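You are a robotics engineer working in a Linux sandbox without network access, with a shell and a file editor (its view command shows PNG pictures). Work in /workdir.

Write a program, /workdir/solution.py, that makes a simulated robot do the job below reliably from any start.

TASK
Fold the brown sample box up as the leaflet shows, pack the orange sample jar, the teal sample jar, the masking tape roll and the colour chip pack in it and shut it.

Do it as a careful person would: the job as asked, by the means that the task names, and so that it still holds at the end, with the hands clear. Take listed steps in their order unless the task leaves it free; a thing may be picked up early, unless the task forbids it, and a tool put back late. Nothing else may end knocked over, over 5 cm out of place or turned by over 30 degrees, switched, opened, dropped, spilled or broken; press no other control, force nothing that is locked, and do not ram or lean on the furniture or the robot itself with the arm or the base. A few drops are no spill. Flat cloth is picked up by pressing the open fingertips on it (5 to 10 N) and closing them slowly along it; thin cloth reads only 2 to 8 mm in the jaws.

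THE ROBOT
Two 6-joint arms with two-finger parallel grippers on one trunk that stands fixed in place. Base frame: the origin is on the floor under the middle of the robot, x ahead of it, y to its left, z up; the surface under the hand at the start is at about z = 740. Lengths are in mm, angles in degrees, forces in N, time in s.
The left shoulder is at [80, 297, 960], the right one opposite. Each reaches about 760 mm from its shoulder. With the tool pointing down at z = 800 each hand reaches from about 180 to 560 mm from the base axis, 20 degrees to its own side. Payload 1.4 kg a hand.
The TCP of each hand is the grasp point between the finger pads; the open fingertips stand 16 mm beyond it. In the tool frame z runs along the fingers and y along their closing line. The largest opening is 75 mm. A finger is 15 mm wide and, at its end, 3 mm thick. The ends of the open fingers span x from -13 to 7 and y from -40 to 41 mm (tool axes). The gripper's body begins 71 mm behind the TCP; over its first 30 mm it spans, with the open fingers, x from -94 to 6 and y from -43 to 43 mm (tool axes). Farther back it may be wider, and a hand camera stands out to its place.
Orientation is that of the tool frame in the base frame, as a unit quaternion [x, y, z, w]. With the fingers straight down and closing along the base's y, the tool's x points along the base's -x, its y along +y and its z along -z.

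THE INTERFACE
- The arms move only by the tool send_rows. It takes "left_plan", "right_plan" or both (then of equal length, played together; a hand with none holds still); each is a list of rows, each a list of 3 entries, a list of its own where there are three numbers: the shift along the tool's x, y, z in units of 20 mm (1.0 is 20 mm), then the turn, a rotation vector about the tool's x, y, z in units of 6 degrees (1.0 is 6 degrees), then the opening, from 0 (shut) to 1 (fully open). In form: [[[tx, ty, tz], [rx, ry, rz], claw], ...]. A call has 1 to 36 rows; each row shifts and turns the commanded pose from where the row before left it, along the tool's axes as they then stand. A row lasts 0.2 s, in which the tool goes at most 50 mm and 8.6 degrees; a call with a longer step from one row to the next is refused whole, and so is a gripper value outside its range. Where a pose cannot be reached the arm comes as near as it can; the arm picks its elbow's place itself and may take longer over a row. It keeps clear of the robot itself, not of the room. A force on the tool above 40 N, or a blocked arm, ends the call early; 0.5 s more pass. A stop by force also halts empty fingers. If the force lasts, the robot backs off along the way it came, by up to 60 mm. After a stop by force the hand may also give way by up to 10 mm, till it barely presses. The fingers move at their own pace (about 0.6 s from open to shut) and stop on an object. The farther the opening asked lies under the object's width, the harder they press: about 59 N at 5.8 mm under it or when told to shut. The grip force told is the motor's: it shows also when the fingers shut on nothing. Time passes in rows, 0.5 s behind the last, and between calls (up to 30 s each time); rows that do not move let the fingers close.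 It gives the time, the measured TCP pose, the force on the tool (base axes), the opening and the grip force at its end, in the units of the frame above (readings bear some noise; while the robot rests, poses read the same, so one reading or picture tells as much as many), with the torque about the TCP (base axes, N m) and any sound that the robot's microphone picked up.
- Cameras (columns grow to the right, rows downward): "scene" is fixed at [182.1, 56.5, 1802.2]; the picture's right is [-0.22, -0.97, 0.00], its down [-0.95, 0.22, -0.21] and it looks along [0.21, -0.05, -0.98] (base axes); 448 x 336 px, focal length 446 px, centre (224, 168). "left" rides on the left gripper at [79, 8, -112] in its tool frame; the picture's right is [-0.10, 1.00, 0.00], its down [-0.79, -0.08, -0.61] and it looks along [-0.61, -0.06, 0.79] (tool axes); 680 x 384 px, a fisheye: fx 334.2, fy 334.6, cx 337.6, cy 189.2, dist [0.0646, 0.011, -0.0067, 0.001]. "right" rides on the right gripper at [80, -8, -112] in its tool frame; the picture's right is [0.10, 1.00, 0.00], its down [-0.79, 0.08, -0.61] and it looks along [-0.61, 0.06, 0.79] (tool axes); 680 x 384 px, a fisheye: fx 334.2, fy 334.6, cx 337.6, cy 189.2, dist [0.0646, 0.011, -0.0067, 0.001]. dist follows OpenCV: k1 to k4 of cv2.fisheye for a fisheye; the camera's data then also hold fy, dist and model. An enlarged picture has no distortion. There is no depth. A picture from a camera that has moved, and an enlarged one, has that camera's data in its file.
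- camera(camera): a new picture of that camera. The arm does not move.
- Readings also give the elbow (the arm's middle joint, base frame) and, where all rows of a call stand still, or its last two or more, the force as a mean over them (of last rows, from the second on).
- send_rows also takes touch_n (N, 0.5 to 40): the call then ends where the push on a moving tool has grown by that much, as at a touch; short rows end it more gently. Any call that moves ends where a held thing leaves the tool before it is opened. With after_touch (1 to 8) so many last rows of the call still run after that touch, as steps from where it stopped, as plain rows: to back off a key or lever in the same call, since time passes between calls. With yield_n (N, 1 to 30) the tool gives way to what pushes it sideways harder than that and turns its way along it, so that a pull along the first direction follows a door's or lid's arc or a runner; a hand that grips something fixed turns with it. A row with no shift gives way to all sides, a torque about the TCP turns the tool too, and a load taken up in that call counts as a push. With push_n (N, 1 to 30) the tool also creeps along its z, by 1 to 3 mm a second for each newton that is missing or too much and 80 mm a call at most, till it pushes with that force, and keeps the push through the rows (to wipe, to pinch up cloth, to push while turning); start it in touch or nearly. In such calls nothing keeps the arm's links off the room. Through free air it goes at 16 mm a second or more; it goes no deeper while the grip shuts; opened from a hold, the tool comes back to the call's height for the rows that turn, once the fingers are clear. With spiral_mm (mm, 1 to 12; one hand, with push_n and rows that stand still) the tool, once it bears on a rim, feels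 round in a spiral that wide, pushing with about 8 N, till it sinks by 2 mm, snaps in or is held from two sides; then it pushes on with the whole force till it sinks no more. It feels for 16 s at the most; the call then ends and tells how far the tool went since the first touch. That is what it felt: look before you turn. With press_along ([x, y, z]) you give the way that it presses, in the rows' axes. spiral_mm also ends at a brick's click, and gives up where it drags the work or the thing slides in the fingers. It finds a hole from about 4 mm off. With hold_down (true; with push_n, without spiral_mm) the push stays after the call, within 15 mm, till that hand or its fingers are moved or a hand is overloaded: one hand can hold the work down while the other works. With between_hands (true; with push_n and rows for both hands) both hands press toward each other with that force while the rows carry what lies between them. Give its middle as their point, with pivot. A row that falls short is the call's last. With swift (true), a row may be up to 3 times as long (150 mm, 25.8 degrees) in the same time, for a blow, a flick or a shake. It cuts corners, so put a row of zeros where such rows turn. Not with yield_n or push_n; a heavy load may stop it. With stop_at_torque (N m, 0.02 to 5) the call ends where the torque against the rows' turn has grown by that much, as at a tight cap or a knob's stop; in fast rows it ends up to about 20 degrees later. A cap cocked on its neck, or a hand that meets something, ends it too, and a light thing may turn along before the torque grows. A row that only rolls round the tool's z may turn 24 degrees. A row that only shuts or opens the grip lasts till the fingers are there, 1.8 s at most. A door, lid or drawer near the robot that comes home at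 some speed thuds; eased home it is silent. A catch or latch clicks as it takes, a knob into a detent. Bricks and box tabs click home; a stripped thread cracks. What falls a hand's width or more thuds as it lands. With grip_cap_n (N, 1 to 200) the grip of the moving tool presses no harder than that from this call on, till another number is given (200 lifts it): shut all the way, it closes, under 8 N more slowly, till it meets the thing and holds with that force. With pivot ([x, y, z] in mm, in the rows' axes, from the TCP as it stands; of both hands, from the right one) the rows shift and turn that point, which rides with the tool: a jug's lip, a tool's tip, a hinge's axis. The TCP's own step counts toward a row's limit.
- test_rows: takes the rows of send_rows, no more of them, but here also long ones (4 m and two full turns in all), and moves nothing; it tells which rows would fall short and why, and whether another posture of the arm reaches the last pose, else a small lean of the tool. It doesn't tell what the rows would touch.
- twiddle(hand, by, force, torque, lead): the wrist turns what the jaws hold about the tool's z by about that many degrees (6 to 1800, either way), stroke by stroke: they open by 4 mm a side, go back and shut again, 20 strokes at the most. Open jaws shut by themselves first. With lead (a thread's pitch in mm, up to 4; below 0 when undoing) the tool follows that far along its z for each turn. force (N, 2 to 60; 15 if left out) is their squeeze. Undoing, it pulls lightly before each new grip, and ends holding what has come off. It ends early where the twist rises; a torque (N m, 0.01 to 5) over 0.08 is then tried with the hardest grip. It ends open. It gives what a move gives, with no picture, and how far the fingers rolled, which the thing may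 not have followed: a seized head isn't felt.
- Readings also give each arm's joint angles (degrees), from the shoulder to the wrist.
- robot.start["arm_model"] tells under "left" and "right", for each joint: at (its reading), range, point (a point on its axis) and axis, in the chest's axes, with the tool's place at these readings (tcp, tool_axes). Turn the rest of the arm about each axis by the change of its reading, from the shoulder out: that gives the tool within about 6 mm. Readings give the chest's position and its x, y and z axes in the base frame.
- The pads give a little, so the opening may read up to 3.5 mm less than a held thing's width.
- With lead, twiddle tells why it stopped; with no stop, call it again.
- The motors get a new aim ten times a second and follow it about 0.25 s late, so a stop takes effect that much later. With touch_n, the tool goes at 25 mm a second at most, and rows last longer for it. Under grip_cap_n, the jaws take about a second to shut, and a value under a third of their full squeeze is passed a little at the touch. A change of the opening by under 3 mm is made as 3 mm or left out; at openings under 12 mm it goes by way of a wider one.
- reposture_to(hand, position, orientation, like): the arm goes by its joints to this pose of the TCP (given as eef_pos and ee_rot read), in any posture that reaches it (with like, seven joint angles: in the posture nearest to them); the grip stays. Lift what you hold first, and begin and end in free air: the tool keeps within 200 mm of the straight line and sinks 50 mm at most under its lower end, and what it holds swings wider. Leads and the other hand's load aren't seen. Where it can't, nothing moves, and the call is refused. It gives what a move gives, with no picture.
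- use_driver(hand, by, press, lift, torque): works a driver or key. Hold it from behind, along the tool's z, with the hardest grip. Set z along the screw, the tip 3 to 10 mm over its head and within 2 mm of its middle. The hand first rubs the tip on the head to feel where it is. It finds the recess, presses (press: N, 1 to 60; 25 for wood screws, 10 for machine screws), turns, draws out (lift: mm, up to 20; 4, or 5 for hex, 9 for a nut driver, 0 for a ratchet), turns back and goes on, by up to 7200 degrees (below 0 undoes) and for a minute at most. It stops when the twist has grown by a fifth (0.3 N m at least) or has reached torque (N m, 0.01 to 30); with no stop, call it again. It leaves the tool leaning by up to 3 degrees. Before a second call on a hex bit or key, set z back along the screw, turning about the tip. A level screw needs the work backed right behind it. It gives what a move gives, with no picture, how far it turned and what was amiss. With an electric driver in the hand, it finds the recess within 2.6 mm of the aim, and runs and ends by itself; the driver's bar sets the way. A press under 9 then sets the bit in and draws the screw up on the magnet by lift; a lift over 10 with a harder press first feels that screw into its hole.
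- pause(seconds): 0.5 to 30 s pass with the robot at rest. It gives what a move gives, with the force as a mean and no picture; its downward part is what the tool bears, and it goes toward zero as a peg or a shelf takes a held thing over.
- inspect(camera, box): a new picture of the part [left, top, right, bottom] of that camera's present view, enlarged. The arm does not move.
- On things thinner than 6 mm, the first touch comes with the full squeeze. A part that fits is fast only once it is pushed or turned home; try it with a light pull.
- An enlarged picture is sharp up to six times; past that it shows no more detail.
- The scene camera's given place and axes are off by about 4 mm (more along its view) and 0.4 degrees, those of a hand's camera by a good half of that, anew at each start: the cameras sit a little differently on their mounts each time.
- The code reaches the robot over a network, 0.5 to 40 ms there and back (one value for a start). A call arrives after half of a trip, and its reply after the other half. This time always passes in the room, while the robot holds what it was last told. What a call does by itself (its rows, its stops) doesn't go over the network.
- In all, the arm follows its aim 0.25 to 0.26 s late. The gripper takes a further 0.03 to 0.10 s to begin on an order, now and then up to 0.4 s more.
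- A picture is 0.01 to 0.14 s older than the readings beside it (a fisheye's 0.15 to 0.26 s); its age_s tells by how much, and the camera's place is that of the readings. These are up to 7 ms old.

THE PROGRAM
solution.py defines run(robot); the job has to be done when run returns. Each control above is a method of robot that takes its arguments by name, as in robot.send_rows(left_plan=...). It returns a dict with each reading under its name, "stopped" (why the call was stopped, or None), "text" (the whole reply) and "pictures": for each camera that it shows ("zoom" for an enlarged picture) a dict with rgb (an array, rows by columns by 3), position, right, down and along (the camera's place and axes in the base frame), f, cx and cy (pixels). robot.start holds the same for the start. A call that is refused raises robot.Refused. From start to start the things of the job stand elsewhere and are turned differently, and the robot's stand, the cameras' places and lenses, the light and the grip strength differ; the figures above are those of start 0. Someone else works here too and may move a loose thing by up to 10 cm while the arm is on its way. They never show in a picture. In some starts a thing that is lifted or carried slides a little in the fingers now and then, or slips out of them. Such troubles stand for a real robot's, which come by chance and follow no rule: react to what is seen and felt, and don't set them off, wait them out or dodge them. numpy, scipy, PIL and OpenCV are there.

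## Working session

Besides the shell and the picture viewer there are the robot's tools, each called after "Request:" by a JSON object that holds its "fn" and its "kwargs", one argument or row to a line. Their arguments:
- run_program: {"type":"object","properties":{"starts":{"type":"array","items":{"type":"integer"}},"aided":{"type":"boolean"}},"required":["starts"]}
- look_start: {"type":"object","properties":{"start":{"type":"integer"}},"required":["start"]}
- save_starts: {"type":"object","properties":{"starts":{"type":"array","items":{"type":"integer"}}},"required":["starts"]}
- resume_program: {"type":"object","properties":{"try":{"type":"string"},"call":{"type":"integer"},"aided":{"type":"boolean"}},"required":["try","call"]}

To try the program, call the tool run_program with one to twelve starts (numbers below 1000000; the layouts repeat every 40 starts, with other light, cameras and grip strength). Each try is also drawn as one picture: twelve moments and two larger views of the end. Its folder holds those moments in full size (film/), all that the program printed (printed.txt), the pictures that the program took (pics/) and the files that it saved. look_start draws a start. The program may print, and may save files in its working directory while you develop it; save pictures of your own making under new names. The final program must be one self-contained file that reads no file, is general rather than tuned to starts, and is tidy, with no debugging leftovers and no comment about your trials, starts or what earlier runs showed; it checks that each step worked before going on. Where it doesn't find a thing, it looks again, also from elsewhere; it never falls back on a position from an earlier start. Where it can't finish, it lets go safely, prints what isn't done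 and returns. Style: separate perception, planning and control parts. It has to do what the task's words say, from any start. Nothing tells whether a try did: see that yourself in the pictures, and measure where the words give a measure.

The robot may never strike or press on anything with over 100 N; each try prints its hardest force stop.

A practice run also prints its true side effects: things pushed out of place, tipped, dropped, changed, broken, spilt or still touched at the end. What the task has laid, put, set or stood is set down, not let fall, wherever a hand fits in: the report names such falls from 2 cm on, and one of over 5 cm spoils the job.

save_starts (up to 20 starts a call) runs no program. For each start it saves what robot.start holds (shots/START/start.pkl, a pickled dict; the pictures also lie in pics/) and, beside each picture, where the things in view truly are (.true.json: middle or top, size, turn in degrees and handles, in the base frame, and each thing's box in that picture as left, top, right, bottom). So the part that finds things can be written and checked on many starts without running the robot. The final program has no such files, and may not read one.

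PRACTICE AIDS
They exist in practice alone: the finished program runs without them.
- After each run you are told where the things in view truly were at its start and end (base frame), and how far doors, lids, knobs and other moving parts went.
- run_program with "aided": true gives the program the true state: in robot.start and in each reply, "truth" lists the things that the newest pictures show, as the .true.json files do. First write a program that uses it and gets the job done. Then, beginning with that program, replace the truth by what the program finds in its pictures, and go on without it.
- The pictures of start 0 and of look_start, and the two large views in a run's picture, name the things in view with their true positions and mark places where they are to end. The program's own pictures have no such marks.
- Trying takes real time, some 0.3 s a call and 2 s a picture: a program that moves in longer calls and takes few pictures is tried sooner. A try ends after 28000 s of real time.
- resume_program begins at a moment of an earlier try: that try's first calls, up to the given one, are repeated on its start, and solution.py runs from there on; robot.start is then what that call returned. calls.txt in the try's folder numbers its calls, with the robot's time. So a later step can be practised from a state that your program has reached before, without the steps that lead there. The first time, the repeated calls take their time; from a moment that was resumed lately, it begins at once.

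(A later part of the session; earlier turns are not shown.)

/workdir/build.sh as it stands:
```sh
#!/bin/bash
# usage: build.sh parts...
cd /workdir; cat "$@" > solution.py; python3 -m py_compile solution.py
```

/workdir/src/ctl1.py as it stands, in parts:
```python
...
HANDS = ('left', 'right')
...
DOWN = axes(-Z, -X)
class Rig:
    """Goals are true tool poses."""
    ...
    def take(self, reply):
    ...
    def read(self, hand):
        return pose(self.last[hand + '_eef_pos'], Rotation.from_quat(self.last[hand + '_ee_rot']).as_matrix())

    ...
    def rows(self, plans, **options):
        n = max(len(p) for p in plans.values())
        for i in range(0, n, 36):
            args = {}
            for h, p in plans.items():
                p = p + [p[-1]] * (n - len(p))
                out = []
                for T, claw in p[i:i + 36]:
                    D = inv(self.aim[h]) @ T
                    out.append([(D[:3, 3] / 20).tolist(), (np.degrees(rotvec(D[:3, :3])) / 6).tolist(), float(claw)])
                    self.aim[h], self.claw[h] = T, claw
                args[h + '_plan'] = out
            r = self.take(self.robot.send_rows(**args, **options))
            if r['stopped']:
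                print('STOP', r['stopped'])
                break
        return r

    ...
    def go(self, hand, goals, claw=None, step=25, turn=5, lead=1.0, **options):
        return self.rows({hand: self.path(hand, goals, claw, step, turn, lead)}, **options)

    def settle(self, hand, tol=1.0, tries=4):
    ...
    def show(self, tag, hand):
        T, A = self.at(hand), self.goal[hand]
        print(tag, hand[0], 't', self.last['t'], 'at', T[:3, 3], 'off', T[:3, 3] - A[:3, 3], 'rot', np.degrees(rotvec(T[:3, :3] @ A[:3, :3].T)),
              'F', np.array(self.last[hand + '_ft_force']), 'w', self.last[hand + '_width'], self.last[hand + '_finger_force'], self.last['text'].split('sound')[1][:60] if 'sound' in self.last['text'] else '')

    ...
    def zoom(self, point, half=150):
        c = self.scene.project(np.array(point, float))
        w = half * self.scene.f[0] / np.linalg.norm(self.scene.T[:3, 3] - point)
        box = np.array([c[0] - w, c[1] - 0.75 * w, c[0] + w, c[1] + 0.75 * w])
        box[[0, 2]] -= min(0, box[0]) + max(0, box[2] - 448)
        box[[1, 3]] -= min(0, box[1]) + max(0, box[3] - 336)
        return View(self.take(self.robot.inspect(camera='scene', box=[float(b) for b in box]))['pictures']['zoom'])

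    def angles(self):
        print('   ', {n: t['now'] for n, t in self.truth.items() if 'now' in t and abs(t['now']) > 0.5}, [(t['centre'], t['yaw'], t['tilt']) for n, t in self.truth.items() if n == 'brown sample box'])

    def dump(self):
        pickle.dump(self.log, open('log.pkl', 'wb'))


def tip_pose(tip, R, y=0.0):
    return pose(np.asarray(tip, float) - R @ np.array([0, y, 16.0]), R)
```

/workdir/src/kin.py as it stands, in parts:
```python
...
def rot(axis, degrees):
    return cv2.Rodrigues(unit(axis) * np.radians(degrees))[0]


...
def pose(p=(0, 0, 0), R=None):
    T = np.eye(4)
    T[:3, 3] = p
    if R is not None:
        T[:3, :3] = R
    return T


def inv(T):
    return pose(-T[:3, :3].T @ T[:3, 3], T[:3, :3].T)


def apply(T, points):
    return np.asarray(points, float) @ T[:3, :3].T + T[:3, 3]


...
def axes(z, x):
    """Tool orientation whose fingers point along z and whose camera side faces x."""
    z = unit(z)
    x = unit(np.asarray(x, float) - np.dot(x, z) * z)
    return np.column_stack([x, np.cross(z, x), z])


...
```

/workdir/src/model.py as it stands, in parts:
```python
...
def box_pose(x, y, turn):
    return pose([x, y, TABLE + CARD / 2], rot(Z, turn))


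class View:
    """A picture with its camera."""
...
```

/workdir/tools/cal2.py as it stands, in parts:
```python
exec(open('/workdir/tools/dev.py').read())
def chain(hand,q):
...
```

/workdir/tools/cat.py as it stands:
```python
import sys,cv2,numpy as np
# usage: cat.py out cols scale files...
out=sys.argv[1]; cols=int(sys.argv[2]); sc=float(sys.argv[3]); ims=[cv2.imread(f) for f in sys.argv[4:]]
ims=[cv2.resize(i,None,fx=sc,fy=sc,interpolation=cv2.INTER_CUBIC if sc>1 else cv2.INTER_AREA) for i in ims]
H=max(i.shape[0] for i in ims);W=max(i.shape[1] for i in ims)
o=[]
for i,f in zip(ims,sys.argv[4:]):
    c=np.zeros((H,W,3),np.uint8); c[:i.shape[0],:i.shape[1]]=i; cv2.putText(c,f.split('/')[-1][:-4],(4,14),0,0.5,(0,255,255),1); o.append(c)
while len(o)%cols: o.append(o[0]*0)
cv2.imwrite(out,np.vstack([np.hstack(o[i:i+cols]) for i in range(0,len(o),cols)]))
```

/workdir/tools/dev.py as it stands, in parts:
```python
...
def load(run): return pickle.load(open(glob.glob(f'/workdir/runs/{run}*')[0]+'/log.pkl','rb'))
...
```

```bash
cd /workdir; head -17 runs/007_start17/printed.txt; tail -2 runs/007_start17/calls.txt
```

```text
cal r t 2.5 at [ 384.2 -118.   891.5] off [-0.  -0.9  0. ] rot [-0.5  0.1  0.3] F [-4.2 -1.5 -0.6] w 74.9 0.1 
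  settled r t 2.5 at [ 384.2 -118.   891.5] off [-0.  -0.9  0. ] rot [-0.5  0.1  0.3] F [-4.2 -1.5 -0.6] w 74.9 0.1 
142 0.13450574481763905 1.1341732896740404
cal r t 5.7 at [400.7 -85.  852.8] off [ 1.4 -0.6  1.3] rot [-0.1 -0.4  0.1] F [-4.4 -2.5  0.2] w 74.9 0.0 
  settled r t 6.6 at [399.9 -84.5 852.2] off [ 0.6 -0.1  0.7] rot [ 0.  -0.   0.1] F [-4.6 -3.1  0.8] w 74.9 0.1 
107 0.12016129078710142 1.4357818569615484
cal r t 11.3 at [ 393.6 -176.9  858.7] off [-0.  -0.5 -2.8] rot [-0.2  0.4 -0.2] F [ 5.6  1.1 -0.5] w 74.9 0.0 
  settled r t 12.2 at [ 393.8 -176.7  861.3] off [ 0.2 -0.3 -0.2] rot [-0.1  0.   0. ] F [ 5.5  1.1 -0.8] w 74.9 0.1 
113 0.1108203746970248 0.625673573743402
cal r t 18.5 at [ 407.3 -135.3  837.1] off [ 0.2 -1.5 -4.4] rot [ 0.   0.5 -0.2] F [ 5.1  2.9 -0.5] w 74.9 0.2 
  settled r t 20.4 at [ 407.9 -133.3  841.8] off [0.8 0.5 0.3] rot [ 0.1 -0.2  0.1] F [3.5 1.7 0.3] w 74.9 0.0 
106 0.16270531443935005 1.266327867652791
right offset [0.49, 0.02, 0.09, -0.3, 1.35, -0.13, -0.01, -0.16, -0.29, -0.03, 0.03, 0.02] 0.5687791550637835
z10 r t 28.9 at [ 411.8 -152.9  770.5] off [1.5 0.7 1.5] rot [ 0.1 -0.3  0.1] F [-1.4 -0.8  1.8] w 0.0 43.8 
z5 r t 30.0 at [ 413.3 -152.2  767. ] off [3.  1.3 3. ] rot [ 0.2 -0.5  0. ] F [ 0.6 -0.1  2. ] w 0.0 43.8 
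z0 r t 31.1 at [ 412.3 -152.7  760.9] off [2.1 0.8 1.9] rot [ 0.1 -0.4  0.1] F [-0.7  0.2  2.3] w 0.0 44.1 
z-5 r t 32.3 at [ 412.6 -152.   757.8] off [2.4 1.5 3.8] rot [ 0.1 -0.4  0.1] F [0.5 0.1 5.4] w 0.0 44.0 
56 78.0 s camera
57 81.1 s send_rows
```

```bash
cd /workdir
cat >> src/ctl1.py <<'E'


def restore(robot, run, call):
    import glob
    L = pickle.load(open(glob.glob(f'/workdir/runs/{run}*')[0] + '/log.pkl', 'rb'))
    g = Rig.__new__(Rig)
    g.robot, g.log = robot, [{k: v for k, v in r.items() if k != 'pictures' or i == 0} for i, r in enumerate(L[:call + 1])]
    for k in ('aim', 'goal', 'trim', 'claw', 'offset'):
        setattr(g, k, pickle.loads(pickle.dumps(L[call][k])))
    g.last = L[call]['state']
    g.scene = View(L[0]['pictures']['scene'])
    g.mount = {h: inv(pose(L[0][h + '_eef_pos'], Rotation.from_quat(L[0][h + '_ee_rot']).as_matrix())) @ View(L[0]['pictures'][h]).T for h in HANDS}
    return g


def trueB(g):
    b = g.truth['brown sample box']
    return box_pose(*b['centre'][:2], b['yaw'] - 180)
E
cat > exp/e4.py <<'E'

def run(robot):
    g = restore(robot,'007',57)
    B=box_pose(407,-122,9); Rb=B[:3,:3]
    # left holds
    RL=rot(Z,-35)@rot(Y,-20)@DOWN
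    P=apply(B,[50,55,1.5])
    g.go('left',[tip_pose(P+[0,0,60],RL),tip_pose(P+[0,0,10],RL)],claw=0); g.go('left',[tip_pose(P-[0,0,20],RL)]*2); g.show('hold','left')
    R=Rb@rot(Y,-12)@axes(-Z,-Y)     # tool y along -u or +u
    s=-1 if (R[:,1]@Rb[:,0])>0 else 1
    def T(u,z,v=-30): return tip_pose(apply(B,[u,v,z-1.5]),R,s*37.5)
    g.go('right',[T(-153,60),T(-153,8)],claw=1); g.settle('right'); g.show('hover','right')
    g.go('right',[T(-153,-4)]*2); g.show('down','right'); g.zoom(apply(B,[-120,-30,20]),90); g.angles()
    g.go('right',[T(-133,-2)]*2,step=4); g.show('push','right'); g.zoom(apply(B,[-120,-30,20]),90); g.angles()
    a0=0
    for a in (15,30,50,70,90):
        pts=[T(-91.5-(53.5-12)*np.cos(np.radians(x)),0+50*np.sin(np.radians(x))) for x in np.linspace(a0,a,5)[1:]]; a0=a
        g.go('right',pts); g.show('arc%d'%a,'right'); g.zoom(apply(B,[-120,-30,20]),90); g.angles()
    g.go('right',[T(-130,55),T(-150,100)]); g.zoom(apply(B,[-120,-30,20]),150); g.angles()
    g.dump()
E
./build.sh src/kin.py src/model.py src/ctl1.py exp/e4.py
```

```text
(no output)
```

Request:
{"fn": "resume_program", "kwargs": {
  "try": "007_start17",
  "call": 57,
  "aided": true
}}

```text
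start 17: the program ran to its end; ended at 105 s after 23 calls; force stops 0; side effects: sample box is still touched; picture: runs/008_start17/film.png
truly, at the start (base frame, mm): brown sample box middle [404.0, -114.0, 741.0], turned -171.0 degrees; orange sample jar middle [305.0, 228.0, 759.0], turned -87.0 degrees; brown sample box inside top [404.0, -115.0, 743.0], turned -171.0 degrees; teal sample jar middle [309.0, 152.0, 759.0], turned -87.0 degrees; masking tape roll middle [395.0, 231.0, 753.0], turned -177.0 degrees; colour chip pack middle [399.0, 155.0, 753.0], turned -87.0 degrees; brown sample box right front ear middle [270.0, -21.0, 741.0], turned to -0.0 degrees (shut 90.0, open 0.0); picking tray middle [355.0, 193.0, 747.0], turned -87.0 degrees; brown sample box right side middle [287.0, -132.0, 741.0], turned to -0.0 degrees (shut 90.0, open 0.0); brown sample box front wall middle [386.0, -2.0, 741.0], turned to -0.0 degrees (shut 90.0, open 0.0); brown sample box wall top middle [382.0, 28.0, 741.0], turned to 0.0 degrees (shut 90.0, open 0.0); brown sample box inner wall middle [377.0, 57.0, 741.0], turned to 0.0 degrees (shut 90.0, open 0.0); folded teal t-shirt middle [364.0, 478.0, 792.0], turned -90.0 degrees; brown sample box right back ear middle [305.0, -243.0, 741.0], turned to 0.0 degrees (shut 90.0, open 0.0); folded teal t-shirt middle [377.0, 477.0, 771.0], turned -89.0 degrees; folded teal t-shirt middle [368.0, 480.0, 750.0], turned -91.0 degrees
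truly, at the end (base frame, mm): brown sample box middle [407.0, -122.0, 741.0], turned -171.0 degrees; orange sample jar middle [305.0, 228.0, 759.0], turned -87.0 degrees; brown sample box inside top [407.0, -123.0, 743.0], turned -171.0 degrees; teal sample jar middle [309.0, 152.0, 759.0], turned -87.0 degrees; masking tape roll middle [395.0, 231.0, 753.0], turned -177.0 degrees; colour chip pack middle [399.0, 155.0, 753.0], turned -87.0 degrees; brown sample box front wall middle [390.0, -10.0, 742.0], turned to 0.0 degrees (shut 90.0, open 0.0); brown sample box left side middle [524.0, -104.0, 742.0], turned to 0.0 degrees (shut 90.0, open 0.0); brown sample box left front ear middle [506.0, 8.0, 742.0], turned to 0.0 degrees (shut 90.0, open 0.0); brown sample box wall top middle [385.0, 20.0, 742.0], turned to -0.0 degrees (shut 90.0, open 0.0); brown sample box right side middle [290.0, -140.0, 742.0], turned to 0.1 degrees (shut 90.0, open 0.0); brown sample box inner wall middle [381.0, 49.0, 742.0], turned to -0.0 degrees (shut 90.0, open 0.0); brown sample box right back ear middle [308.0, -251.0, 742.0], turned to 0.0 degrees (shut 90.0, open 0.0); brown sample box back wall middle [424.0, -234.0, 741.0], turned to -0.0 degrees (shut 90.0, open 0.0); brown sample box right front ear middle [273.0, -28.0, 742.0], turned to 0.0 degrees (shut 90.0, open 0.0); brown sample box left back ear middle [541.0, -215.0, 742.0], turned to 0.0 degrees (shut 90.0, open 0.0)
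truly, parts that move: brown sample box right front ear turns from 90 (shut) to 0 (open) degrees: -0 at the start, -0 to -0 on the way, 0 at the end; brown sample box right side turns from 90 (shut) to 0 (open) degrees: -0 at the start, -0 to 0.1 on the way, 0.1 at the end; brown sample box front wall turns from 90 (shut) to 0 (open) degrees: -0 at the start, -0 to -0 on the way, 0 at the end; brown sample box wall top turns from 90 (shut) to 0 (open) degrees: 0 at the start, 0 to 0 on the way, -0 at the end; brown sample box inner wall turns from 90 (shut) to 0 (open) degrees: 0 at the start, 0 to 0 on the way, -0 at the end; brown sample box right back ear turns from 90 (shut) to 0 (open) degrees: 0 at the start, 0 to 0 on the way, 0 at the end; brown sample box back wall turns from 90 (shut) to 0 (open) degrees: -0 at the start, -0 to -0 on the way, -0 at the end; brown sample box left side turns from 90 (shut) to 0 (open) degrees: -0 at the start, -0 to -0 on the way, 0 at the end
hold l t 85.8 at [443.6 -59.3 752.7] off [ 0.3 -2.6 14.7] rot [-0.2 -0.2 -0.4] F [-0.8  0.7  8.3] w 0.0 40.4 
hover r t 94.7 at [ 292.3 -171.8  771. ] off [-1.2 -1.5 -0.4] rot [-0.2  0.4 -0. ] F [ 0.7  0.3 -1.7] w 74.9 0.1 
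down r t 95.7 at [ 293.1 -171.1  763.7] off [-0.4 -0.8  4.2] rot [-0.  -0.1 -0. ] F [-1.5 -0.2 13.7] w 74.9 0.0 
    {} [([407.0, -122.0, 741.0], -171.0, 0)]
push r t 97.6 at [ 296.5 -172.2  761.2] off [-16.8  -5.   -0.3] rot [-1.   4.1 -0. ] F [-7.2 -0.1  8.6] w 74.9 0.0 
    {} [([407.0, -122.0, 741.0], -171.0, 0)]
arc15 r t 99.0 at [ 313.1 -163.6  774.9] off [-1.5  3.3 -1.5] rot [0.8 0.7 0.6] F [ 0.8  0.5 -3.6] w 74.9 0.1 
    {} [([407.0, -122.0, 741.0], -171.0, 0)]
arc30 r t 100.4 at [ 316.  -163.4  787.5] off [-2.7  2.9 -0.9] rot [0.8 0.7 0.6] F [-1.7  1.2 -3. ] w 74.9 0.1 
    {} [([407.0, -122.0, 741.0], -171.0, 0)]
arc50 r t 101.7 at [ 323.9 -164.2  799.1] off [-4.   0.7 -2.6] rot [0.6 0.6 0.4] F [-0.2  0.9 -2.8] w 74.9 0.0 
    {} [([407.0, -122.0, 741.0], -171.0, 0)]
arc70 r t 102.5 at [ 323.5 -164.6  799.2] off [-16.7  -1.7 -11.2] rot [0.5 0.8 0.5] F [-0.5  0.2 -3.1] w 74.9 0.0 
    {} [([407.0, -122.0, 741.0], -171.0, 0)]
arc90 r t 103.7 at [ 323.7 -164.6  799.3] off [-30.5  -3.9 -14.1] rot [0.5 0.8 0.5] F [-0.4  0.9 -2.4] w 74.9 0.1 
    {} [([407.0, -122.0, 741.0], -171.0, 0)]
    {} [([407.0, -122.0, 741.0], -171.0, 0)]
```

```bash
cd /workdir; ls runs/008_start17/pics; python3 tools/cat.py tmp/a.png 4 1 $(ls runs/008_start17/pics/*zoom.png | tail -8); python3 - <<'E'
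exec(open('/workdir/tools/dev.py').read())
L=load('008')
for r in L[-6:-2]:
    if 't' in r: print(r['text'][:200].replace('\n',' | '), r['text'][-400:].replace('\n',' | '))
E
```

```text
081_zoom.json
081_zoom.png
084_zoom.json
084_zoom.png
086_zoom.json
086_zoom.png
088_zoom.json
088_zoom.png
090_zoom.json
090_zoom.png
092_zoom.json
092_zoom.png
095_zoom.json
095_zoom.png
097_zoom.json
097_zoom.png
t: 102.5 | left_eef_pos: [438.9, -75.1, 768.4] | left_ee_rot: [0.267, 0.941, -0.08, 0.193] | left_ft_force: [-0.7, 1.1, 8.1] | left_torque: [0.11, 0.14, 0.03] | left_width: 0.0 | left_finger_force: 39.8 | left_join les: [37.0, 15.7, 0.0, 133.1, 21.1, 93.4, -62.3] | right_elbow: [132.9, -245.1, 1214.0] | right hand out of reach, approached as far as the arm can: row 1 (row 1: the arm would meet the other arm; short by 3.0 mm and 0.0 degrees) | right joints allow a turn about the tool's z of: [0.0, -50.0] | chest position: [-0.1, 0.2, 959.9] | chest axes: [[1.0, 0.0, 0.0002], [0.0, 1.0, -0.0001], [-0.0002, 0.0001, 1.0]]
t: 103.7 | left_eef_pos: [438.9, -75.1, 768.4] | left_ee_rot: [0.267, 0.941, -0.08, 0.193] | left_ft_force: [-1.5, 0.7, 8.6] | left_torque: [0.09, 0.13, 0.05] | left_width: 0.0 | left_finger_force: 40.6 | left_join les: [36.9, 15.7, 0.0, 133.1, 21.1, 93.4, -62.3] | right_elbow: [132.9, -245.1, 1214.0] | right hand out of reach, approached as far as the arm can: row 3 (row 3: the arm would meet the other arm; short by 4.0 mm and 0.0 degrees) | right joints allow a turn about the tool's z of: [0.0, -50.0] | chest position: [-0.1, 0.2, 959.9] | chest axes: [[1.0, 0.0, 0.0002], [0.0, 1.0, -0.0001], [-0.0002, 0.0001, 1.0]]
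```

View /workdir/tmp/a.png

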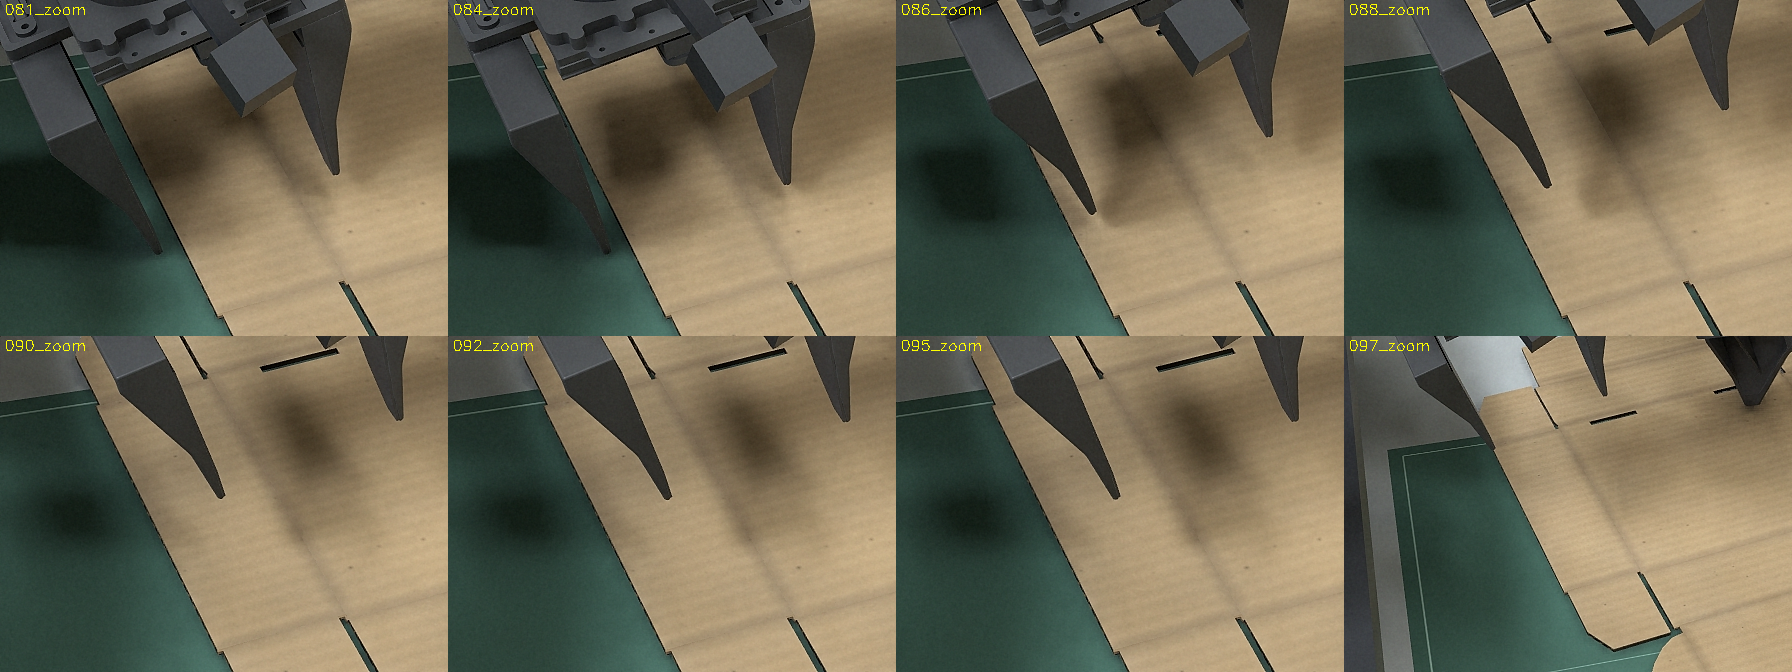

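```bash
cd /workdir; python3 - <<'E'
s=open('/workdir/src/ctl1.py').read()
s=s.replace("""            if r['stopped']:
                print('STOP', r['stopped'])""","""            for line in r['text'].split('\\n'):
                if not line.startswith(('t:', 'left_', 'right_', 'chest', 'left joints', 'right joints')):
                    print('   !!', line[:200])
            if r['stopped']:
                print('STOP', r['stopped'])""")
s=s.replace(", self.last['text'].split('sound')[1][:60] if 'sound' in self.last['text'] else '')",")")
open('/workdir/src/ctl1.py','w').write(s)
E
cat > exp/e5.py <<'E'

def run(robot):
    g = restore(robot,'007',57)
    B=box_pose(407,-122,9); Rb=B[:3,:3]
    R0=axes(-Z,-Y); s=1 if R0[0,1]>0 else -1     # inner finger is at y = s*w/2
    def T(z,roll,w=75,u=-77,v=-10): return tip_pose(apply(B,[u,v,z+1.5]),Rb@rot(Y,roll)@R0,s*w/2)
    def z(): g.zoom(apply(B,[-120,-10,20]),90); g.angles()
    g.go('right',[T(60,-2),T(8,-2)],claw=1); g.settle('right',0.7); g.show('hover','right')
    g.go('right',[T(-10,-2)]*2,step=6,lead=0); g.show('down','right'); z()
    g.go('right',[T(-10,-2,66)]*6,claw=0,grip_cap_n=7,lead=0); g.show('close','right'); z()
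    for r in (3,8,15,22,30):
        w=g.last['right_width']
        g.go('right',[T(-10,r,w-2)]*2,turn=2,lead=0); g.show('roll%d'%r,'right'); z()
    w=g.last['right_width']
    g.go('right',[g.goal['right']]*3,claw=1); g.show('open','right'); z()
    g.dump()
E
./build.sh src/kin.py src/model.py src/ctl1.py exp/e5.py
```

```text
(no output)
```

Request:
{"fn": "resume_program", "kwargs": {
  "try": "007_start17",
  "call": 57,
  "aided": true
}}

```text
start 17: the program ran to its end; ended at 103 s after 21 calls; force stops 0; side effects: sample box is still touched; picture: runs/009_start17/film.png
truly, at the start (base frame, mm): brown sample box middle [404.0, -114.0, 741.0], turned -171.0 degrees; orange sample jar middle [305.0, 228.0, 759.0], turned -87.0 degrees; brown sample box inside top [404.0, -115.0, 743.0], turned -171.0 degrees; teal sample jar middle [309.0, 152.0, 759.0], turned -87.0 degrees; masking tape roll middle [395.0, 231.0, 753.0], turned -177.0 degrees; colour chip pack middle [399.0, 155.0, 753.0], turned -87.0 degrees; brown sample box right front ear middle [270.0, -21.0, 741.0], turned to -0.0 degrees (shut 90.0, open 0.0); picking tray middle [355.0, 193.0, 747.0], turned -87.0 degrees; brown sample box right side middle [287.0, -132.0, 741.0], turned to -0.0 degrees (shut 90.0, open 0.0); brown sample box front wall middle [386.0, -2.0, 741.0], turned to -0.0 degrees (shut 90.0, open 0.0); brown sample box wall top middle [382.0, 28.0, 741.0], turned to 0.0 degrees (shut 90.0, open 0.0); brown sample box inner wall middle [377.0, 57.0, 741.0], turned to 0.0 degrees (shut 90.0, open 0.0); folded teal t-shirt middle [364.0, 478.0, 792.0], turned -90.0 degrees; brown sample box right back ear middle [305.0, -243.0, 741.0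], turned to 0.0 degrees (shut 90.0, open 0.0); folded teal t-shirt middle [377.0, 477.0, 771.0], turned -89.0 degrees; folded teal t-shirt middle [368.0, 480.0, 750.0], turned -91.0 degrees
truly, at the end (base frame, mm): brown sample box middle [418.0, -123.0, 741.0], turned -172.0 degrees; orange sample jar middle [305.0, 228.0, 759.0], turned -87.0 degrees; brown sample box inside top [419.0, -125.0, 743.0], turned -172.0 degrees; teal sample jar middle [309.0, 152.0, 759.0], turned -87.0 degrees; masking tape roll middle [395.0, 231.0, 753.0], turned -177.0 degrees; colour chip pack middle [399.0, 155.0, 753.0], turned -87.0 degrees; brown sample box right side middle [301.0, -139.0, 742.0], turned to 0.8 degrees (shut 90.0, open 0.0); brown sample box right back ear middle [317.0, -250.0, 742.0], turned to 0.0 degrees (shut 90.0, open 0.0); brown sample box right front ear middle [286.0, -27.0, 742.0], turned to -0.0 degrees (shut 90.0, open 0.0); brown sample box back wall middle [434.0, -235.0, 741.0], turned to 0.0 degrees (shut 90.0, open 0.0); picking tray middle [355.0, 193.0, 747.0], turned -87.0 degrees; brown sample box front wall middle [403.0, -11.0, 742.0], turned to 0.0 degrees (shut 90.0, open 0.0); brown sample box wall top middle [399.0, 19.0, 742.0], turned to -0.0 degrees (shut 90.0, open 0.0); brown sample box inner wall middle [395.0, 48.0, 742.0], turned to 0.0 degrees (shut 90.0, open 0.0); brown sample box right lid wing middle [342.0, -360.0, 742.0], turned to 0.0 degrees (shut 90.0, open 0.0); brown sample box left side middle [535.0, -107.0, 742.0], turned to 0.0 degrees (shut 90.0, open 0.0)
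truly, parts that move: brown sample box right front ear turns from 90 (shut) to 0 (open) degrees: -0 at the start, -0 to -0 on the way, -0 at the end; brown sample box right side turns from 90 (shut) to 0 (open) degrees: -0 at the start, -0 to 1 on the way, 0.8 at the end; brown sample box front wall turns from 90 (shut) to 0 (open) degrees: -0 at the start, -0 to -0 on the way, 0 at the end; brown sample box wall top turns from 90 (shut) to 0 (open) degrees: 0 at the start, 0 to 0 on the way, -0 at the end; brown sample box inner wall turns from 90 (shut) to 0 (open) degrees: 0 at the start, 0 to 0 on the way, 0 at the end; brown sample box right back ear turns from 90 (shut) to 0 (open) degrees: 0 at the start, 0 to 0 on the way, 0 at the end; brown sample box right lid wing turns from 90 (shut) to 0 (open) degrees: 0 at the start, 0 to 0 on the way, 0 at the end; brown sample box lid turns from 90 (shut) to 0 (open) degrees: -0 at the start, -0 to -0 on the way, -0 at the end
hover r t 89.9 at [ 294.6 -150.6  764.5] off [-0.3 -0.8 -1.1] rot [ 0.  -0.1  0. ] F [ 1.7  1.7 -1.4] w 74.9 0.1
down r t 91.3 at [ 297.6 -147.8  757.8] off [ 2.6  2.  10.1] rot [ 0.8 -0.9  0. ] F [-0.6  0.   7.3] w 74.9 0.0
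    {} [([407.0, -122.0, 741.0], -171.0, 0)]
close r t 93.1 at [ 297.4 -149.2  757.3] off [-2.  -0.1  9.4] rot [ 0.2 -0.6 -0.3] F [-4.3 -1.4  9.5] w 61.9 4.2
    {} [([408.0, -121.0, 741.0], -171.0, 0)]
roll3 r t 94.8 at [ 304.8 -146.5  759. ] off [1.  2.  8.4] rot [ 0.  -2.  -0.5] F [-3.7 -1.5  6. ] w 45.6 0.1
    {'right side': 1.0} [([416.0, -120.0, 741.0], -172.0, 0)]
roll8 r t 96.2 at [ 313.3 -145.3  759.9] off [-0.1  1.6  8.1] rot [ 0.1 -1.7 -0.5] F [-3.9 -1.   4.6] w 23.9 0.1
    {'right side': 0.8} [([413.0, -120.0, 741.0], -172.0, 0)]
roll15 r t 97.8 at [ 323.6 -143.9  758.7] off [-2.6  1.1  7.4] rot [-0.5 -1.3 -0.4] F [-4.6 -0.2  3.1] w 0.0 2.8
    {'right side': 0.8} [([411.0, -121.0, 741.0], -171.0, 0)]
roll22 r t 99.3 at [ 330.7 -143.8  758.1] off [-8.6 -1.  10.6] rot [-1.   0.1 -0.8] F [-5.7 -1.2  4.1] w 0.0 2.8
    {'right side': 0.8} [([415.0, -122.0, 741.0], -172.0, 0)]
roll30 r t 100.9 at [ 335.8 -143.3  757.7] off [-5.4 -0.7 11.3] rot [-1.2 -0.3 -0.5] F [-5.7 -2.2  3. ] w 0.0 2.6
    {'right side': 0.8} [([417.0, -122.0, 741.0], -172.0, 0)]
open r t 103.1 at [ 310.9 -146.9  778.4] off [-30.4  -4.4  32. ] rot [-3.1  6.2 -1.7] F [-0.8  2.   5.9] w 74.1 0.1
    {'right side': 0.8} [([418.0, -123.0, 741.0], -172.0, 0)]
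```

```bash
cd /workdir; python3 tools/cat.py tmp/a.png 4 1 $(ls runs/009_start17/pics/*zoom.png | head -4)
```

```text
(no output)
```

View /workdir/tmp/a.png

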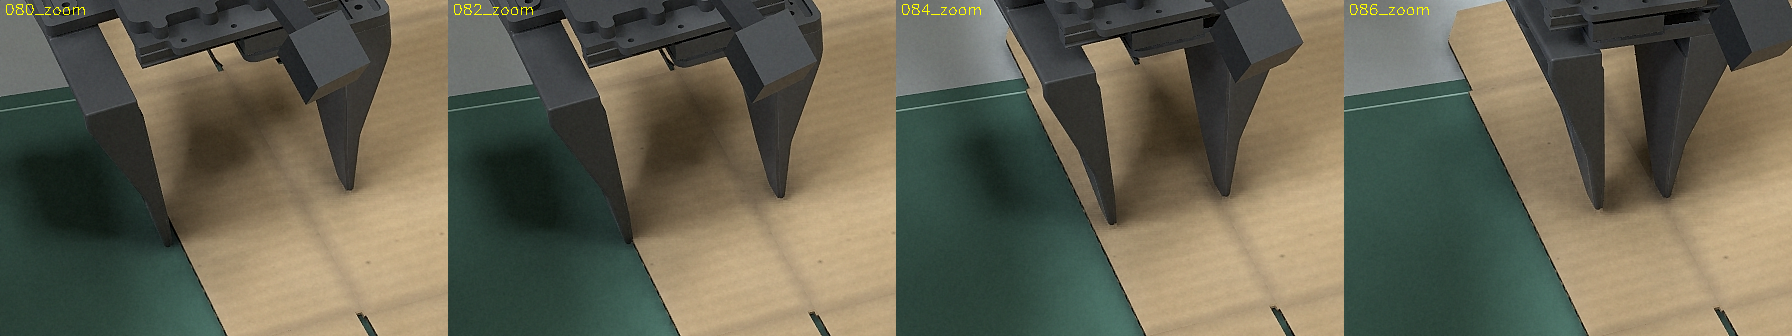

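```bash
cd /workdir; cat > exp/e5.py <<'E'

def run(robot):
    g = restore(robot,'007',57)
    B=box_pose(407,-122,9)
    R0=axes(-Z,-Y); s=1 if R0[0,1]>0 else -1     # inner finger is at y = s*w/2
    for depth,cap,r0 in ((25,13,-3),(38,20,-3.5),(45,30,-4)):
        Rb=B[:3,:3]; print('TRY',depth,cap)
        def T(z,roll,w=75,u=-76,v=-10): return tip_pose(apply(B,[u,v,z+1.5]),Rb@rot(Y,roll)@R0,s*w/2)
        def z(): g.zoom(apply(B,[-120,-10,20]),70); g.angles()
        g.go('right',[T(30,r0),T(6,r0)],claw=1); g.settle('right',1); g.show('hover','right')
        g.go('right',[T(-depth,r0)]*2,step=8,lead=0); g.show('down','right')
        g.go('right',[T(-depth,r0,66)]*6,claw=0,grip_cap_n=cap,lead=0); g.show('close','right'); z()
        for r in (1,5,10,20):
            w=g.last['right_width']
            g.go('right',[T(-depth,r,w)]*2,turn=3,lead=0); g.show('roll%d'%r,'right'); z()
            if g.last['right_width']<40: break
        ok=g.last['right_width']>40
        g.go('right',[T(5,r,g.last['right_width'])]*3,claw=g.last['right_width']/75+0.1); g.go('right',[T(50,0)],claw=1);g.show('open','right'); g.zoom(apply(B,[-60,-10,20]),200); g.angles()
        B=trueB(g)
        if ok: break
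    g.dump()
E
./build.sh src/kin.py src/model.py src/ctl1.py exp/e5.py
```

```text
(no output)
```

Request:
{"fn": "resume_program", "kwargs": {
  "try": "007_start17",
  "call": 57,
  "aided": true
}}

```text
start 17: the program ran to its end; ended at 102 s after 19 calls; force stops 0; side effects: none; picture: runs/010_start17/film.png
truly, at the start (base frame, mm): brown sample box middle [404.0, -114.0, 741.0], turned -171.0 degrees; orange sample jar middle [305.0, 228.0, 759.0], turned -87.0 degrees; brown sample box inside top [404.0, -115.0, 743.0], turned -171.0 degrees; teal sample jar middle [309.0, 152.0, 759.0], turned -87.0 degrees; masking tape roll middle [395.0, 231.0, 753.0], turned -177.0 degrees; colour chip pack middle [399.0, 155.0, 753.0], turned -87.0 degrees; brown sample box right front ear middle [270.0, -21.0, 741.0], turned to -0.0 degrees (shut 90.0, open 0.0); picking tray middle [355.0, 193.0, 747.0], turned -87.0 degrees; brown sample box right side middle [287.0, -132.0, 741.0], turned to -0.0 degrees (shut 90.0, open 0.0); brown sample box front wall middle [386.0, -2.0, 741.0], turned to -0.0 degrees (shut 90.0, open 0.0); brown sample box wall top middle [382.0, 28.0, 741.0], turned to 0.0 degrees (shut 90.0, open 0.0); brown sample box inner wall middle [377.0, 57.0, 741.0], turned to 0.0 degrees (shut 90.0, open 0.0); folded teal t-shirt middle [364.0, 478.0, 792.0], turned -90.0 degrees; brown sample box right back ear middle [305.0, -243.0, 741.0], turned to 0.0 degrees (shut 90.0, open 0.0); folded teal t-shirt middle [377.0, 477.0, 771.0], turned -89.0 degrees; folded teal t-shirt middle [368.0, 480.0, 750.0], turned -91.0 degrees
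truly, at the end (base frame, mm): brown sample box middle [407.0, -121.0, 742.0], turned -171.0 degrees; orange sample jar middle [305.0, 228.0, 759.0], turned -87.0 degrees; brown sample box inside top [407.0, -123.0, 743.0], turned -171.0 degrees; teal sample jar middle [309.0, 152.0, 759.0], turned -87.0 degrees; masking tape roll middle [395.0, 231.0, 753.0], turned -177.0 degrees; colour chip pack middle [399.0, 155.0, 753.0], turned -87.0 degrees; brown sample box right side middle [290.0, -140.0, 745.0], turned to 6.6 degrees (shut 90.0, open 0.0); brown sample box right back ear middle [308.0, -251.0, 745.0], turned to 0.0 degrees (shut 90.0, open 0.0); brown sample box right front ear middle [273.0, -29.0, 745.0], turned to 0.0 degrees (shut 90.0, open 0.0); picking tray middle [355.0, 193.0, 747.0], turned -87.0 degrees; brown sample box back wall middle [424.0, -233.0, 742.0], turned to 0.0 degrees (shut 90.0, open 0.0); brown sample box front wall middle [389.0, -10.0, 742.0], turned to 0.0 degrees (shut 90.0, open 0.0); brown sample box wall top middle [384.0, 20.0, 742.0], turned to -0.0 degrees (shut 90.0, open 0.0); brown sample box right lid wing middle [335.0, -360.0, 742.0], turned to 0.0 degrees (shut 90.0, open 0.0); brown sample box inner wall middle [380.0, 49.0, 742.0], turned to -0.0 degrees (shut 90.0, open 0.0); brown sample box left side middle [523.0, -103.0, 742.0], turned to 0.0 degrees (shut 90.0, open 0.0)
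truly, parts that move: brown sample box right front ear turns from 90 (shut) to 0 (open) degrees: -0 at the start, -0 to -0 on the way, 0 at the end; brown sample box right side turns from 90 (shut) to 0 (open) degrees: -0 at the start, -0 to 15.8 on the way, 6.6 at the end; brown sample box front wall turns from 90 (shut) to 0 (open) degrees: -0 at the start, -0 to -0 on the way, 0 at the end; brown sample box wall top turns from 90 (shut) to 0 (open) degrees: 0 at the start, 0 to 0 on the way, -0 at the end; brown sample box inner wall turns from 90 (shut) to 0 (open) degrees: 0 at the start, 0 to 0 on the way, -0 at the end; brown sample box right back ear turns from 90 (shut) to 0 (open) degrees: 0 at the start, 0 to 0 on the way, 0 at the end; brown sample box right lid wing turns from 90 (shut) to 0 (open) degrees: 0 at the start, 0 to 0 on the way, 0 at the end; brown sample box lid turns from 90 (shut) to 0 (open) degrees: -0 at the start, -0 to -0 on the way, -0 at the end
TRY 25 13
hover r t 89.6 at [ 297.7 -148.3  763.2] off [2.  1.5 0.2] rot [ 0.2 -0.3 -0.1] F [-1.  -2.2  1.7] w 74.9 0.0
down r t 91.2 at [ 298.9 -147.3  756.7] off [ 3.2  2.5 24.7] rot [-0.5  0.1 -0.1] F [-2.5 -1.3 24.5] w 74.9 0.1
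close r t 92.9 at [ 298.5 -148.2  756.4] off [-1.6  0.9 24.2] rot [-1.1  0.4 -0.2] F [-8.1 -1.6 26.1] w 69.5 12.4
    {} [([406.0, -121.0, 741.0], -171.0, 0)]
roll1 r t 94.1 at [ 299.1 -147.8  757.5] off [-0.4  1.3 22.9] rot [-2.3 -1.2 -0.1] F [-10.   -0.3  21.1] w 69.5 10.9
    {'right side': 3.2} [([406.0, -121.0, 741.0], -171.0, 0)]
roll5 r t 95.3 at [ 300.5 -147.9  759.9] off [-0.1  1.1 22.9] rot [-1.9 -1.  -0. ] F [-9.   0.3 19.4] w 69.5 10.0
    {'right side': 8.7} [([406.0, -121.0, 741.0], -171.0, 0)]
roll10 r t 96.9 at [ 302.2 -147.4  763.2] off [-0.2  1.2 23.4] rot [-2.1 -0.7  0.3] F [-7.2 -0.6 16.1] w 68.0 11.3
    {'right side': 15.8} [([406.0, -121.0, 741.0], -171.0, 0)]
roll20 r t 98.6 at [ 309.5 -146.5  766.4] off [ 2.1  1.4 21.7] rot [-1.1 -0.7  0.1] F [-2.9 -0.7 11.5] w 54.7 0.0
    {'right side': 6.6} [([406.0, -121.0, 741.0], -171.0, 0)]
open r t 101.5 at [ 294.4 -151.1  809.2] off [-2.1 -1.5  0.2] rot [-0.   0.9 -0.1] F [ 3.2  1.6 -1.3] w 74.9 0.0
    {'right side': 6.6} [([407.0, -121.0, 742.0], -171.0, 0)]
```

```bash
cd /workdir; tail -1 runs/010_start17/calls.txt
cat > exp/e6.py <<'E'

def run(robot):
    g = restore(robot,'010',76)
    B=box_pose(407,-121,9)
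    R0=axes(-Z,-Y); s=1 if R0[0,1]>0 else -1     # inner finger is at y = s*w/2
    depth=22
    for cap,r0,rolls in ((13,-3,(8,16,24)),(13,-3,(8,16,24)),(10,-3,(8,16,24)),(10,-3,(8,16,24))):
        Rb=B[:3,:3]; print('TRY',depth,cap)
        def T(z,roll,w=75,u=-76,v=-10): return tip_pose(apply(B,[u,v,z+1.5]),Rb@rot(Y,roll)@R0,s*w/2)
        def z(): g.zoom(apply(B,[-100,-10,20]),100); g.angles()
        g.go('right',[T(6,r0)],claw=1); g.settle('right',2)
        g.go('right',[T(-depth,r0)]*2,step=8,lead=0)
        g.go('right',[T(-depth,r0,66)]*6,claw=0,grip_cap_n=cap,lead=0); g.show('close','right'); z()
        for r in rolls:
            w=g.last['right_width']
            g.go('right',[T(-depth,r,w-4)]*2,turn=3,lead=0); g.show('roll%d'%r,'right'); z()
        w=g.last['right_width']
        g.go('right',[T(0,r,w),(T(6,r),1)]); g.go('right',[T(8,r0)],claw=1); z()
        B=trueB(g)
    g.dump()
E
./build.sh src/kin.py src/model.py src/ctl1.py exp/e6.py
```

```text
76 101.5 s inspect
```

Request:
{"fn": "resume_program", "kwargs": {
  "try": "010_start17",
  "call": 76,
  "aided": true
}}

```text
start 17: the program ran to its end; ended at 155 s after 59 calls; force stops 0; side effects: none; picture: runs/011_start17/film.png
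truly, at the start (base frame, mm): brown sample box middle [404.0, -114.0, 741.0], turned -171.0 degrees; orange sample jar middle [305.0, 228.0, 759.0], turned -87.0 degrees; brown sample box inside top [404.0, -115.0, 743.0], turned -171.0 degrees; teal sample jar middle [309.0, 152.0, 759.0], turned -87.0 degrees; masking tape roll middle [395.0, 231.0, 753.0], turned -177.0 degrees; colour chip pack middle [399.0, 155.0, 753.0], turned -87.0 degrees; brown sample box right front ear middle [270.0, -21.0, 741.0], turned to -0.0 degrees (shut 90.0, open 0.0); picking tray middle [355.0, 193.0, 747.0], turned -87.0 degrees; brown sample box right side middle [287.0, -132.0, 741.0], turned to -0.0 degrees (shut 90.0, open 0.0); brown sample box front wall middle [386.0, -2.0, 741.0], turned to -0.0 degrees (shut 90.0, open 0.0); brown sample box wall top middle [382.0, 28.0, 741.0], turned to 0.0 degrees (shut 90.0, open 0.0); brown sample box inner wall middle [377.0, 57.0, 741.0], turned to 0.0 degrees (shut 90.0, open 0.0); folded teal t-shirt middle [364.0, 478.0, 792.0], turned -90.0 degrees; brown sample box right back ear middle [305.0, -243.0, 741.0], turned to 0.0 degrees (shut 90.0, open 0.0); folded teal t-shirt middle [377.0, 477.0, 771.0], turned -89.0 degrees; folded teal t-shirt middle [368.0, 480.0, 750.0], turned -91.0 degrees
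truly, at the end (base frame, mm): brown sample box middle [463.0, -122.0, 742.0], turned -177.0 degrees; orange sample jar middle [305.0, 228.0, 759.0], turned -87.0 degrees; brown sample box inside top [463.0, -124.0, 743.0], turned -177.0 degrees; teal sample jar middle [309.0, 152.0, 759.0], turned -87.0 degrees; masking tape roll middle [395.0, 231.0, 753.0], turned -177.0 degrees; colour chip pack middle [399.0, 155.0, 753.0], turned -87.0 degrees; brown sample box right side middle [345.0, -128.0, 747.0], turned to 13.0 degrees (shut 90.0, open 0.0); brown sample box right back ear middle [352.0, -241.0, 747.0], turned to 0.0 degrees (shut 90.0, open 0.0); brown sample box right front ear middle [339.0, -16.0, 747.0], turned to -0.0 degrees (shut 90.0, open 0.0); picking tray middle [355.0, 193.0, 747.0], turned -87.0 degrees; brown sample box back wall middle [469.0, -235.0, 741.0], turned to -0.0 degrees (shut 90.0, open 0.0); brown sample box front wall middle [456.0, -9.0, 742.0], turned to 0.0 degrees (shut 90.0, open 0.0); brown sample box right lid wing middle [368.0, -352.0, 742.0], turned to 0.0 degrees (shut 90.0, open 0.0); brown sample box wall top middle [455.0, 21.0, 742.0], turned to -0.0 degrees (shut 90.0, open 0.0); brown sample box inner wall middle [453.0, 50.0, 742.0], turned to -0.0 degrees (shut 90.0, open 0.0); brown sample box lid middle [475.0, -343.0, 741.0], turned to 0.0 degrees (shut 90.0, open 0.0)
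truly, parts that move: brown sample box right front ear turns from 90 (shut) to 0 (open) degrees: -0 at the start, -0 to -0 on the way, -0 at the end; brown sample box right side turns from 90 (shut) to 0 (open) degrees: -0 at the start, -0 to 36.3 on the way, 13 at the end; brown sample box front wall turns from 90 (shut) to 0 (open) degrees: -0 at the start, -0 to 0.1 on the way, 0 at the end; brown sample box wall top turns from 90 (shut) to 0 (open) degrees: 0 at the start, 0 to 0 on the way, -0 at the end; brown sample box inner wall turns from 90 (shut) to 0 (open) degrees: 0 at the start, 0 to 0 on the way, -0 at the end; brown sample box right back ear turns from 90 (shut) to 0 (open) degrees: 0 at the start, 0 to 0 on the way, 0 at the end; brown sample box right lid wing turns from 90 (shut) to 0 (open) degrees: 0 at the start, 0 to 0 on the way, 0 at the end; brown sample box lid turns from 90 (shut) to 0 (open) degrees: -0 at the start, -0 to -0 on the way, 0 at the end
0.4] F [-5.2 -2.   4.1] w 0.0 43.4
    {'right side': 4.9} [([424.0, -118.0, 741.0], -173.0, 0)]
    {'right side': 5.2} [([425.0, -120.0, 742.0], -173.0, 0)]
TRY 22 13
close r t 121.6 at [ 312.9 -143.5  756.3] off [-4.3 -0.2 21. ] rot [-0.4  0.3  0.1] F [-7.2 -1.7 21. ] w 63.8 11.9
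    {'right side': 5.7} [([424.0, -120.0, 741.0], -173.0, 0)]
roll8 r t 123.2 at [ 316.5 -143.1  762. ] off [-7.1 -0.6 21. ] rot [-1.2 -0.   0.4] F [-5.8 -0.1 15.6] w 63.1 8.1
    {'right side': 18.8} [([424.0, -120.0, 741.0], -173.0, 0)]
roll16 r t 124.9 at [ 321.6 -142.5  764.3] off [-5.3 -0.4 19.8] rot [-0.9  0.5  0.5] F [-4.4  0.6 12.1] w 48.3 0.0
    {'right side': 9.1} [([427.0, -120.0, 741.0], -173.0, 0)]
roll24 r t 126.3 at [ 331.2 -141.7  762.7] off [-6.  -0.8 18. ] rot [-1.   0.9  0. ] F [-2.6 -0.5  8.8] w 25.1 0.0
    {'right side': 9.1} [([424.0, -119.0, 741.0], -173.0, 0)]
    {'right side': 9.1} [([433.0, -122.0, 742.0], -173.0, 0)]
TRY 22 10
close r t 134.2 at [ 320.5 -148.4  755.8] off [-4.7 -3.1 20.6] rot [-1.5  0.5 -0.3] F [-7.9  1.  23.8] w 64.2 13.8
    {'right side': 9.1} [([431.0, -122.0, 741.0], -173.0, 0)]
roll8 r t 135.8 at [ 324.3 -147.9  761.9] off [-7.1 -3.3 20.9] rot [-2.1  0.2  0.3] F [-6.4 -0.3 16.8] w 63.1 9.1
    {'right side': 22.8} [([431.0, -122.0, 741.0], -173.0, 0)]
roll16 r t 137.6 at [ 327.2 -147.9  765.7] off [-7.7 -3.8 21.2] rot [-2.2  1.1 -0. ] F [-4.2  0.1 15. ] w 59.7 6.4
    {'right side': 31.6} [([432.0, -122.0, 741.0], -173.0, 0)]
roll24 r t 139.0 at [ 330.1 -147.8  766.8] off [-9.9 -4.3 19.9] rot [-2.3  2.  -1.3] F [-0.5 -0.8 11.1] w 43.7 0.0
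    {'right side': 9.2} [([436.0, -122.0, 741.0], -174.0, 0)]
    {'right side': 9.2} [([446.0, -122.0, 742.0], -176.0, 0)]
TRY 22 10
close r t 147.6 at [ 336.1 -135.   756.7] off [-1.1  4.6 21.5] rot [0.4 0.2 0.4] F [-6.1 -2.1 12.9] w 62.3 8.5
    {'right side': 9.4} [([448.0, -122.0, 741.0], -176.0, 0)]
roll8 r t 149.3 at [ 347.1 -131.8  761.4] off [ 2.8  7.4 20.5] rot [ 0.8 -1.3  0.1] F [-4.   0.6  8.8] w 49.8 10.6
    {'right side': 19.5} [([463.0, -121.0, 741.0], -177.0, 0)]
roll16 r t 150.7 at [ 350.9 -131.8  764.7] off [-2.4  6.8 22. ] rot [ 0.8 -0.3  0. ] F [-7.3 -1.1  6.4] w 49.0 6.6
    {'right side': 28.3} [([464.0, -121.0, 741.0], -177.0, 0)]
roll24 r t 152.1 at [ 353.8 -132.1  767.6] off [-3.   6.1 22.8] rot [ 0.4 -0.   0.2] F [-6.3 -1.9  6.7] w 49.0 6.7
    {'right side': 36.3} [([464.0, -121.0, 741.0], -177.0, 0)]
    {'right side': 13.0} [([463.0, -122.0, 742.0], -177.0, 0)]
```

```bash
cd /workdir; tail -1 runs/011_start17/calls.txt; cat > exp/e7.py <<'E'

def run(robot):
    g = restore(robot,'011',135)
    B=box_pose(463,-122,3); Rb=B[:3,:3]
    def z(): g.zoom(apply(B,[-60,-10,20]),160); g.angles()
    R=Rb@rot(Y,-35)@axes(-Z,-Y)
    def T(u,zz,v=-50): return tip_pose(apply(B,[u,v,zz-1.5]),R)
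    g.go('right',[T(-120,60),(T(-165,50),0),T(-165,6)],grip_cap_n=200); g.settle('right',1)
    g.go('right',[T(-138,4)]*2,step=6); g.show('under','right'); z()
    g.go('right',[T(-138,20)]*2,step=6); g.show('lift','right'); z(); print(g.truth['brown sample box'])
    g.go('right',[T(-138,35)]*2,step=6); g.show('lift','right'); z(); print(g.truth['brown sample box'])
    g.go('right',[T(-138,5)]*2,step=6); z()
    B=trueB(g)
    RL=rot(Z,-35)@rot(Y,-30)@DOWN
    P=apply(B,[40,110,1.5])
    g.go('left',[tip_pose(P+[0,0,60],RL),tip_pose(P+[0,0,10],RL)],claw=0); g.go('left',[tip_pose(P-[0,0,35],RL)]*2); g.show('hold','left')
    def arc(a0,a1,r=40): return [T(-91.5-r*np.cos(np.radians(x))-4*np.sin(np.radians(x)),1.5+r*np.sin(np.radians(x))-3*np.cos(np.radians(x))) for x in np.linspace(a0,a1,2+int(abs(a1-a0)/10))]
    a0=10
    for a in (60,90,115,140):
        if a>100: 
            R=Rb@rot(Y,-10)@axes(-Z,-Y)
        g.go('right',arc(a0,a)+arc(a,a)[:1]); g.show('arc%d'%a,'right'); z()
        a0=a-50
        g.go('right',arc(a,a0)+arc(a0,a0)[:1]); g.show('back%d'%a0,'right'); z()
    g.take(robot.pause(seconds=20)); z()
    g.dump()
E
./build.sh src/kin.py src/model.py src/ctl1.py exp/e7.py
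```

```text
135 155.3 s inspect
```

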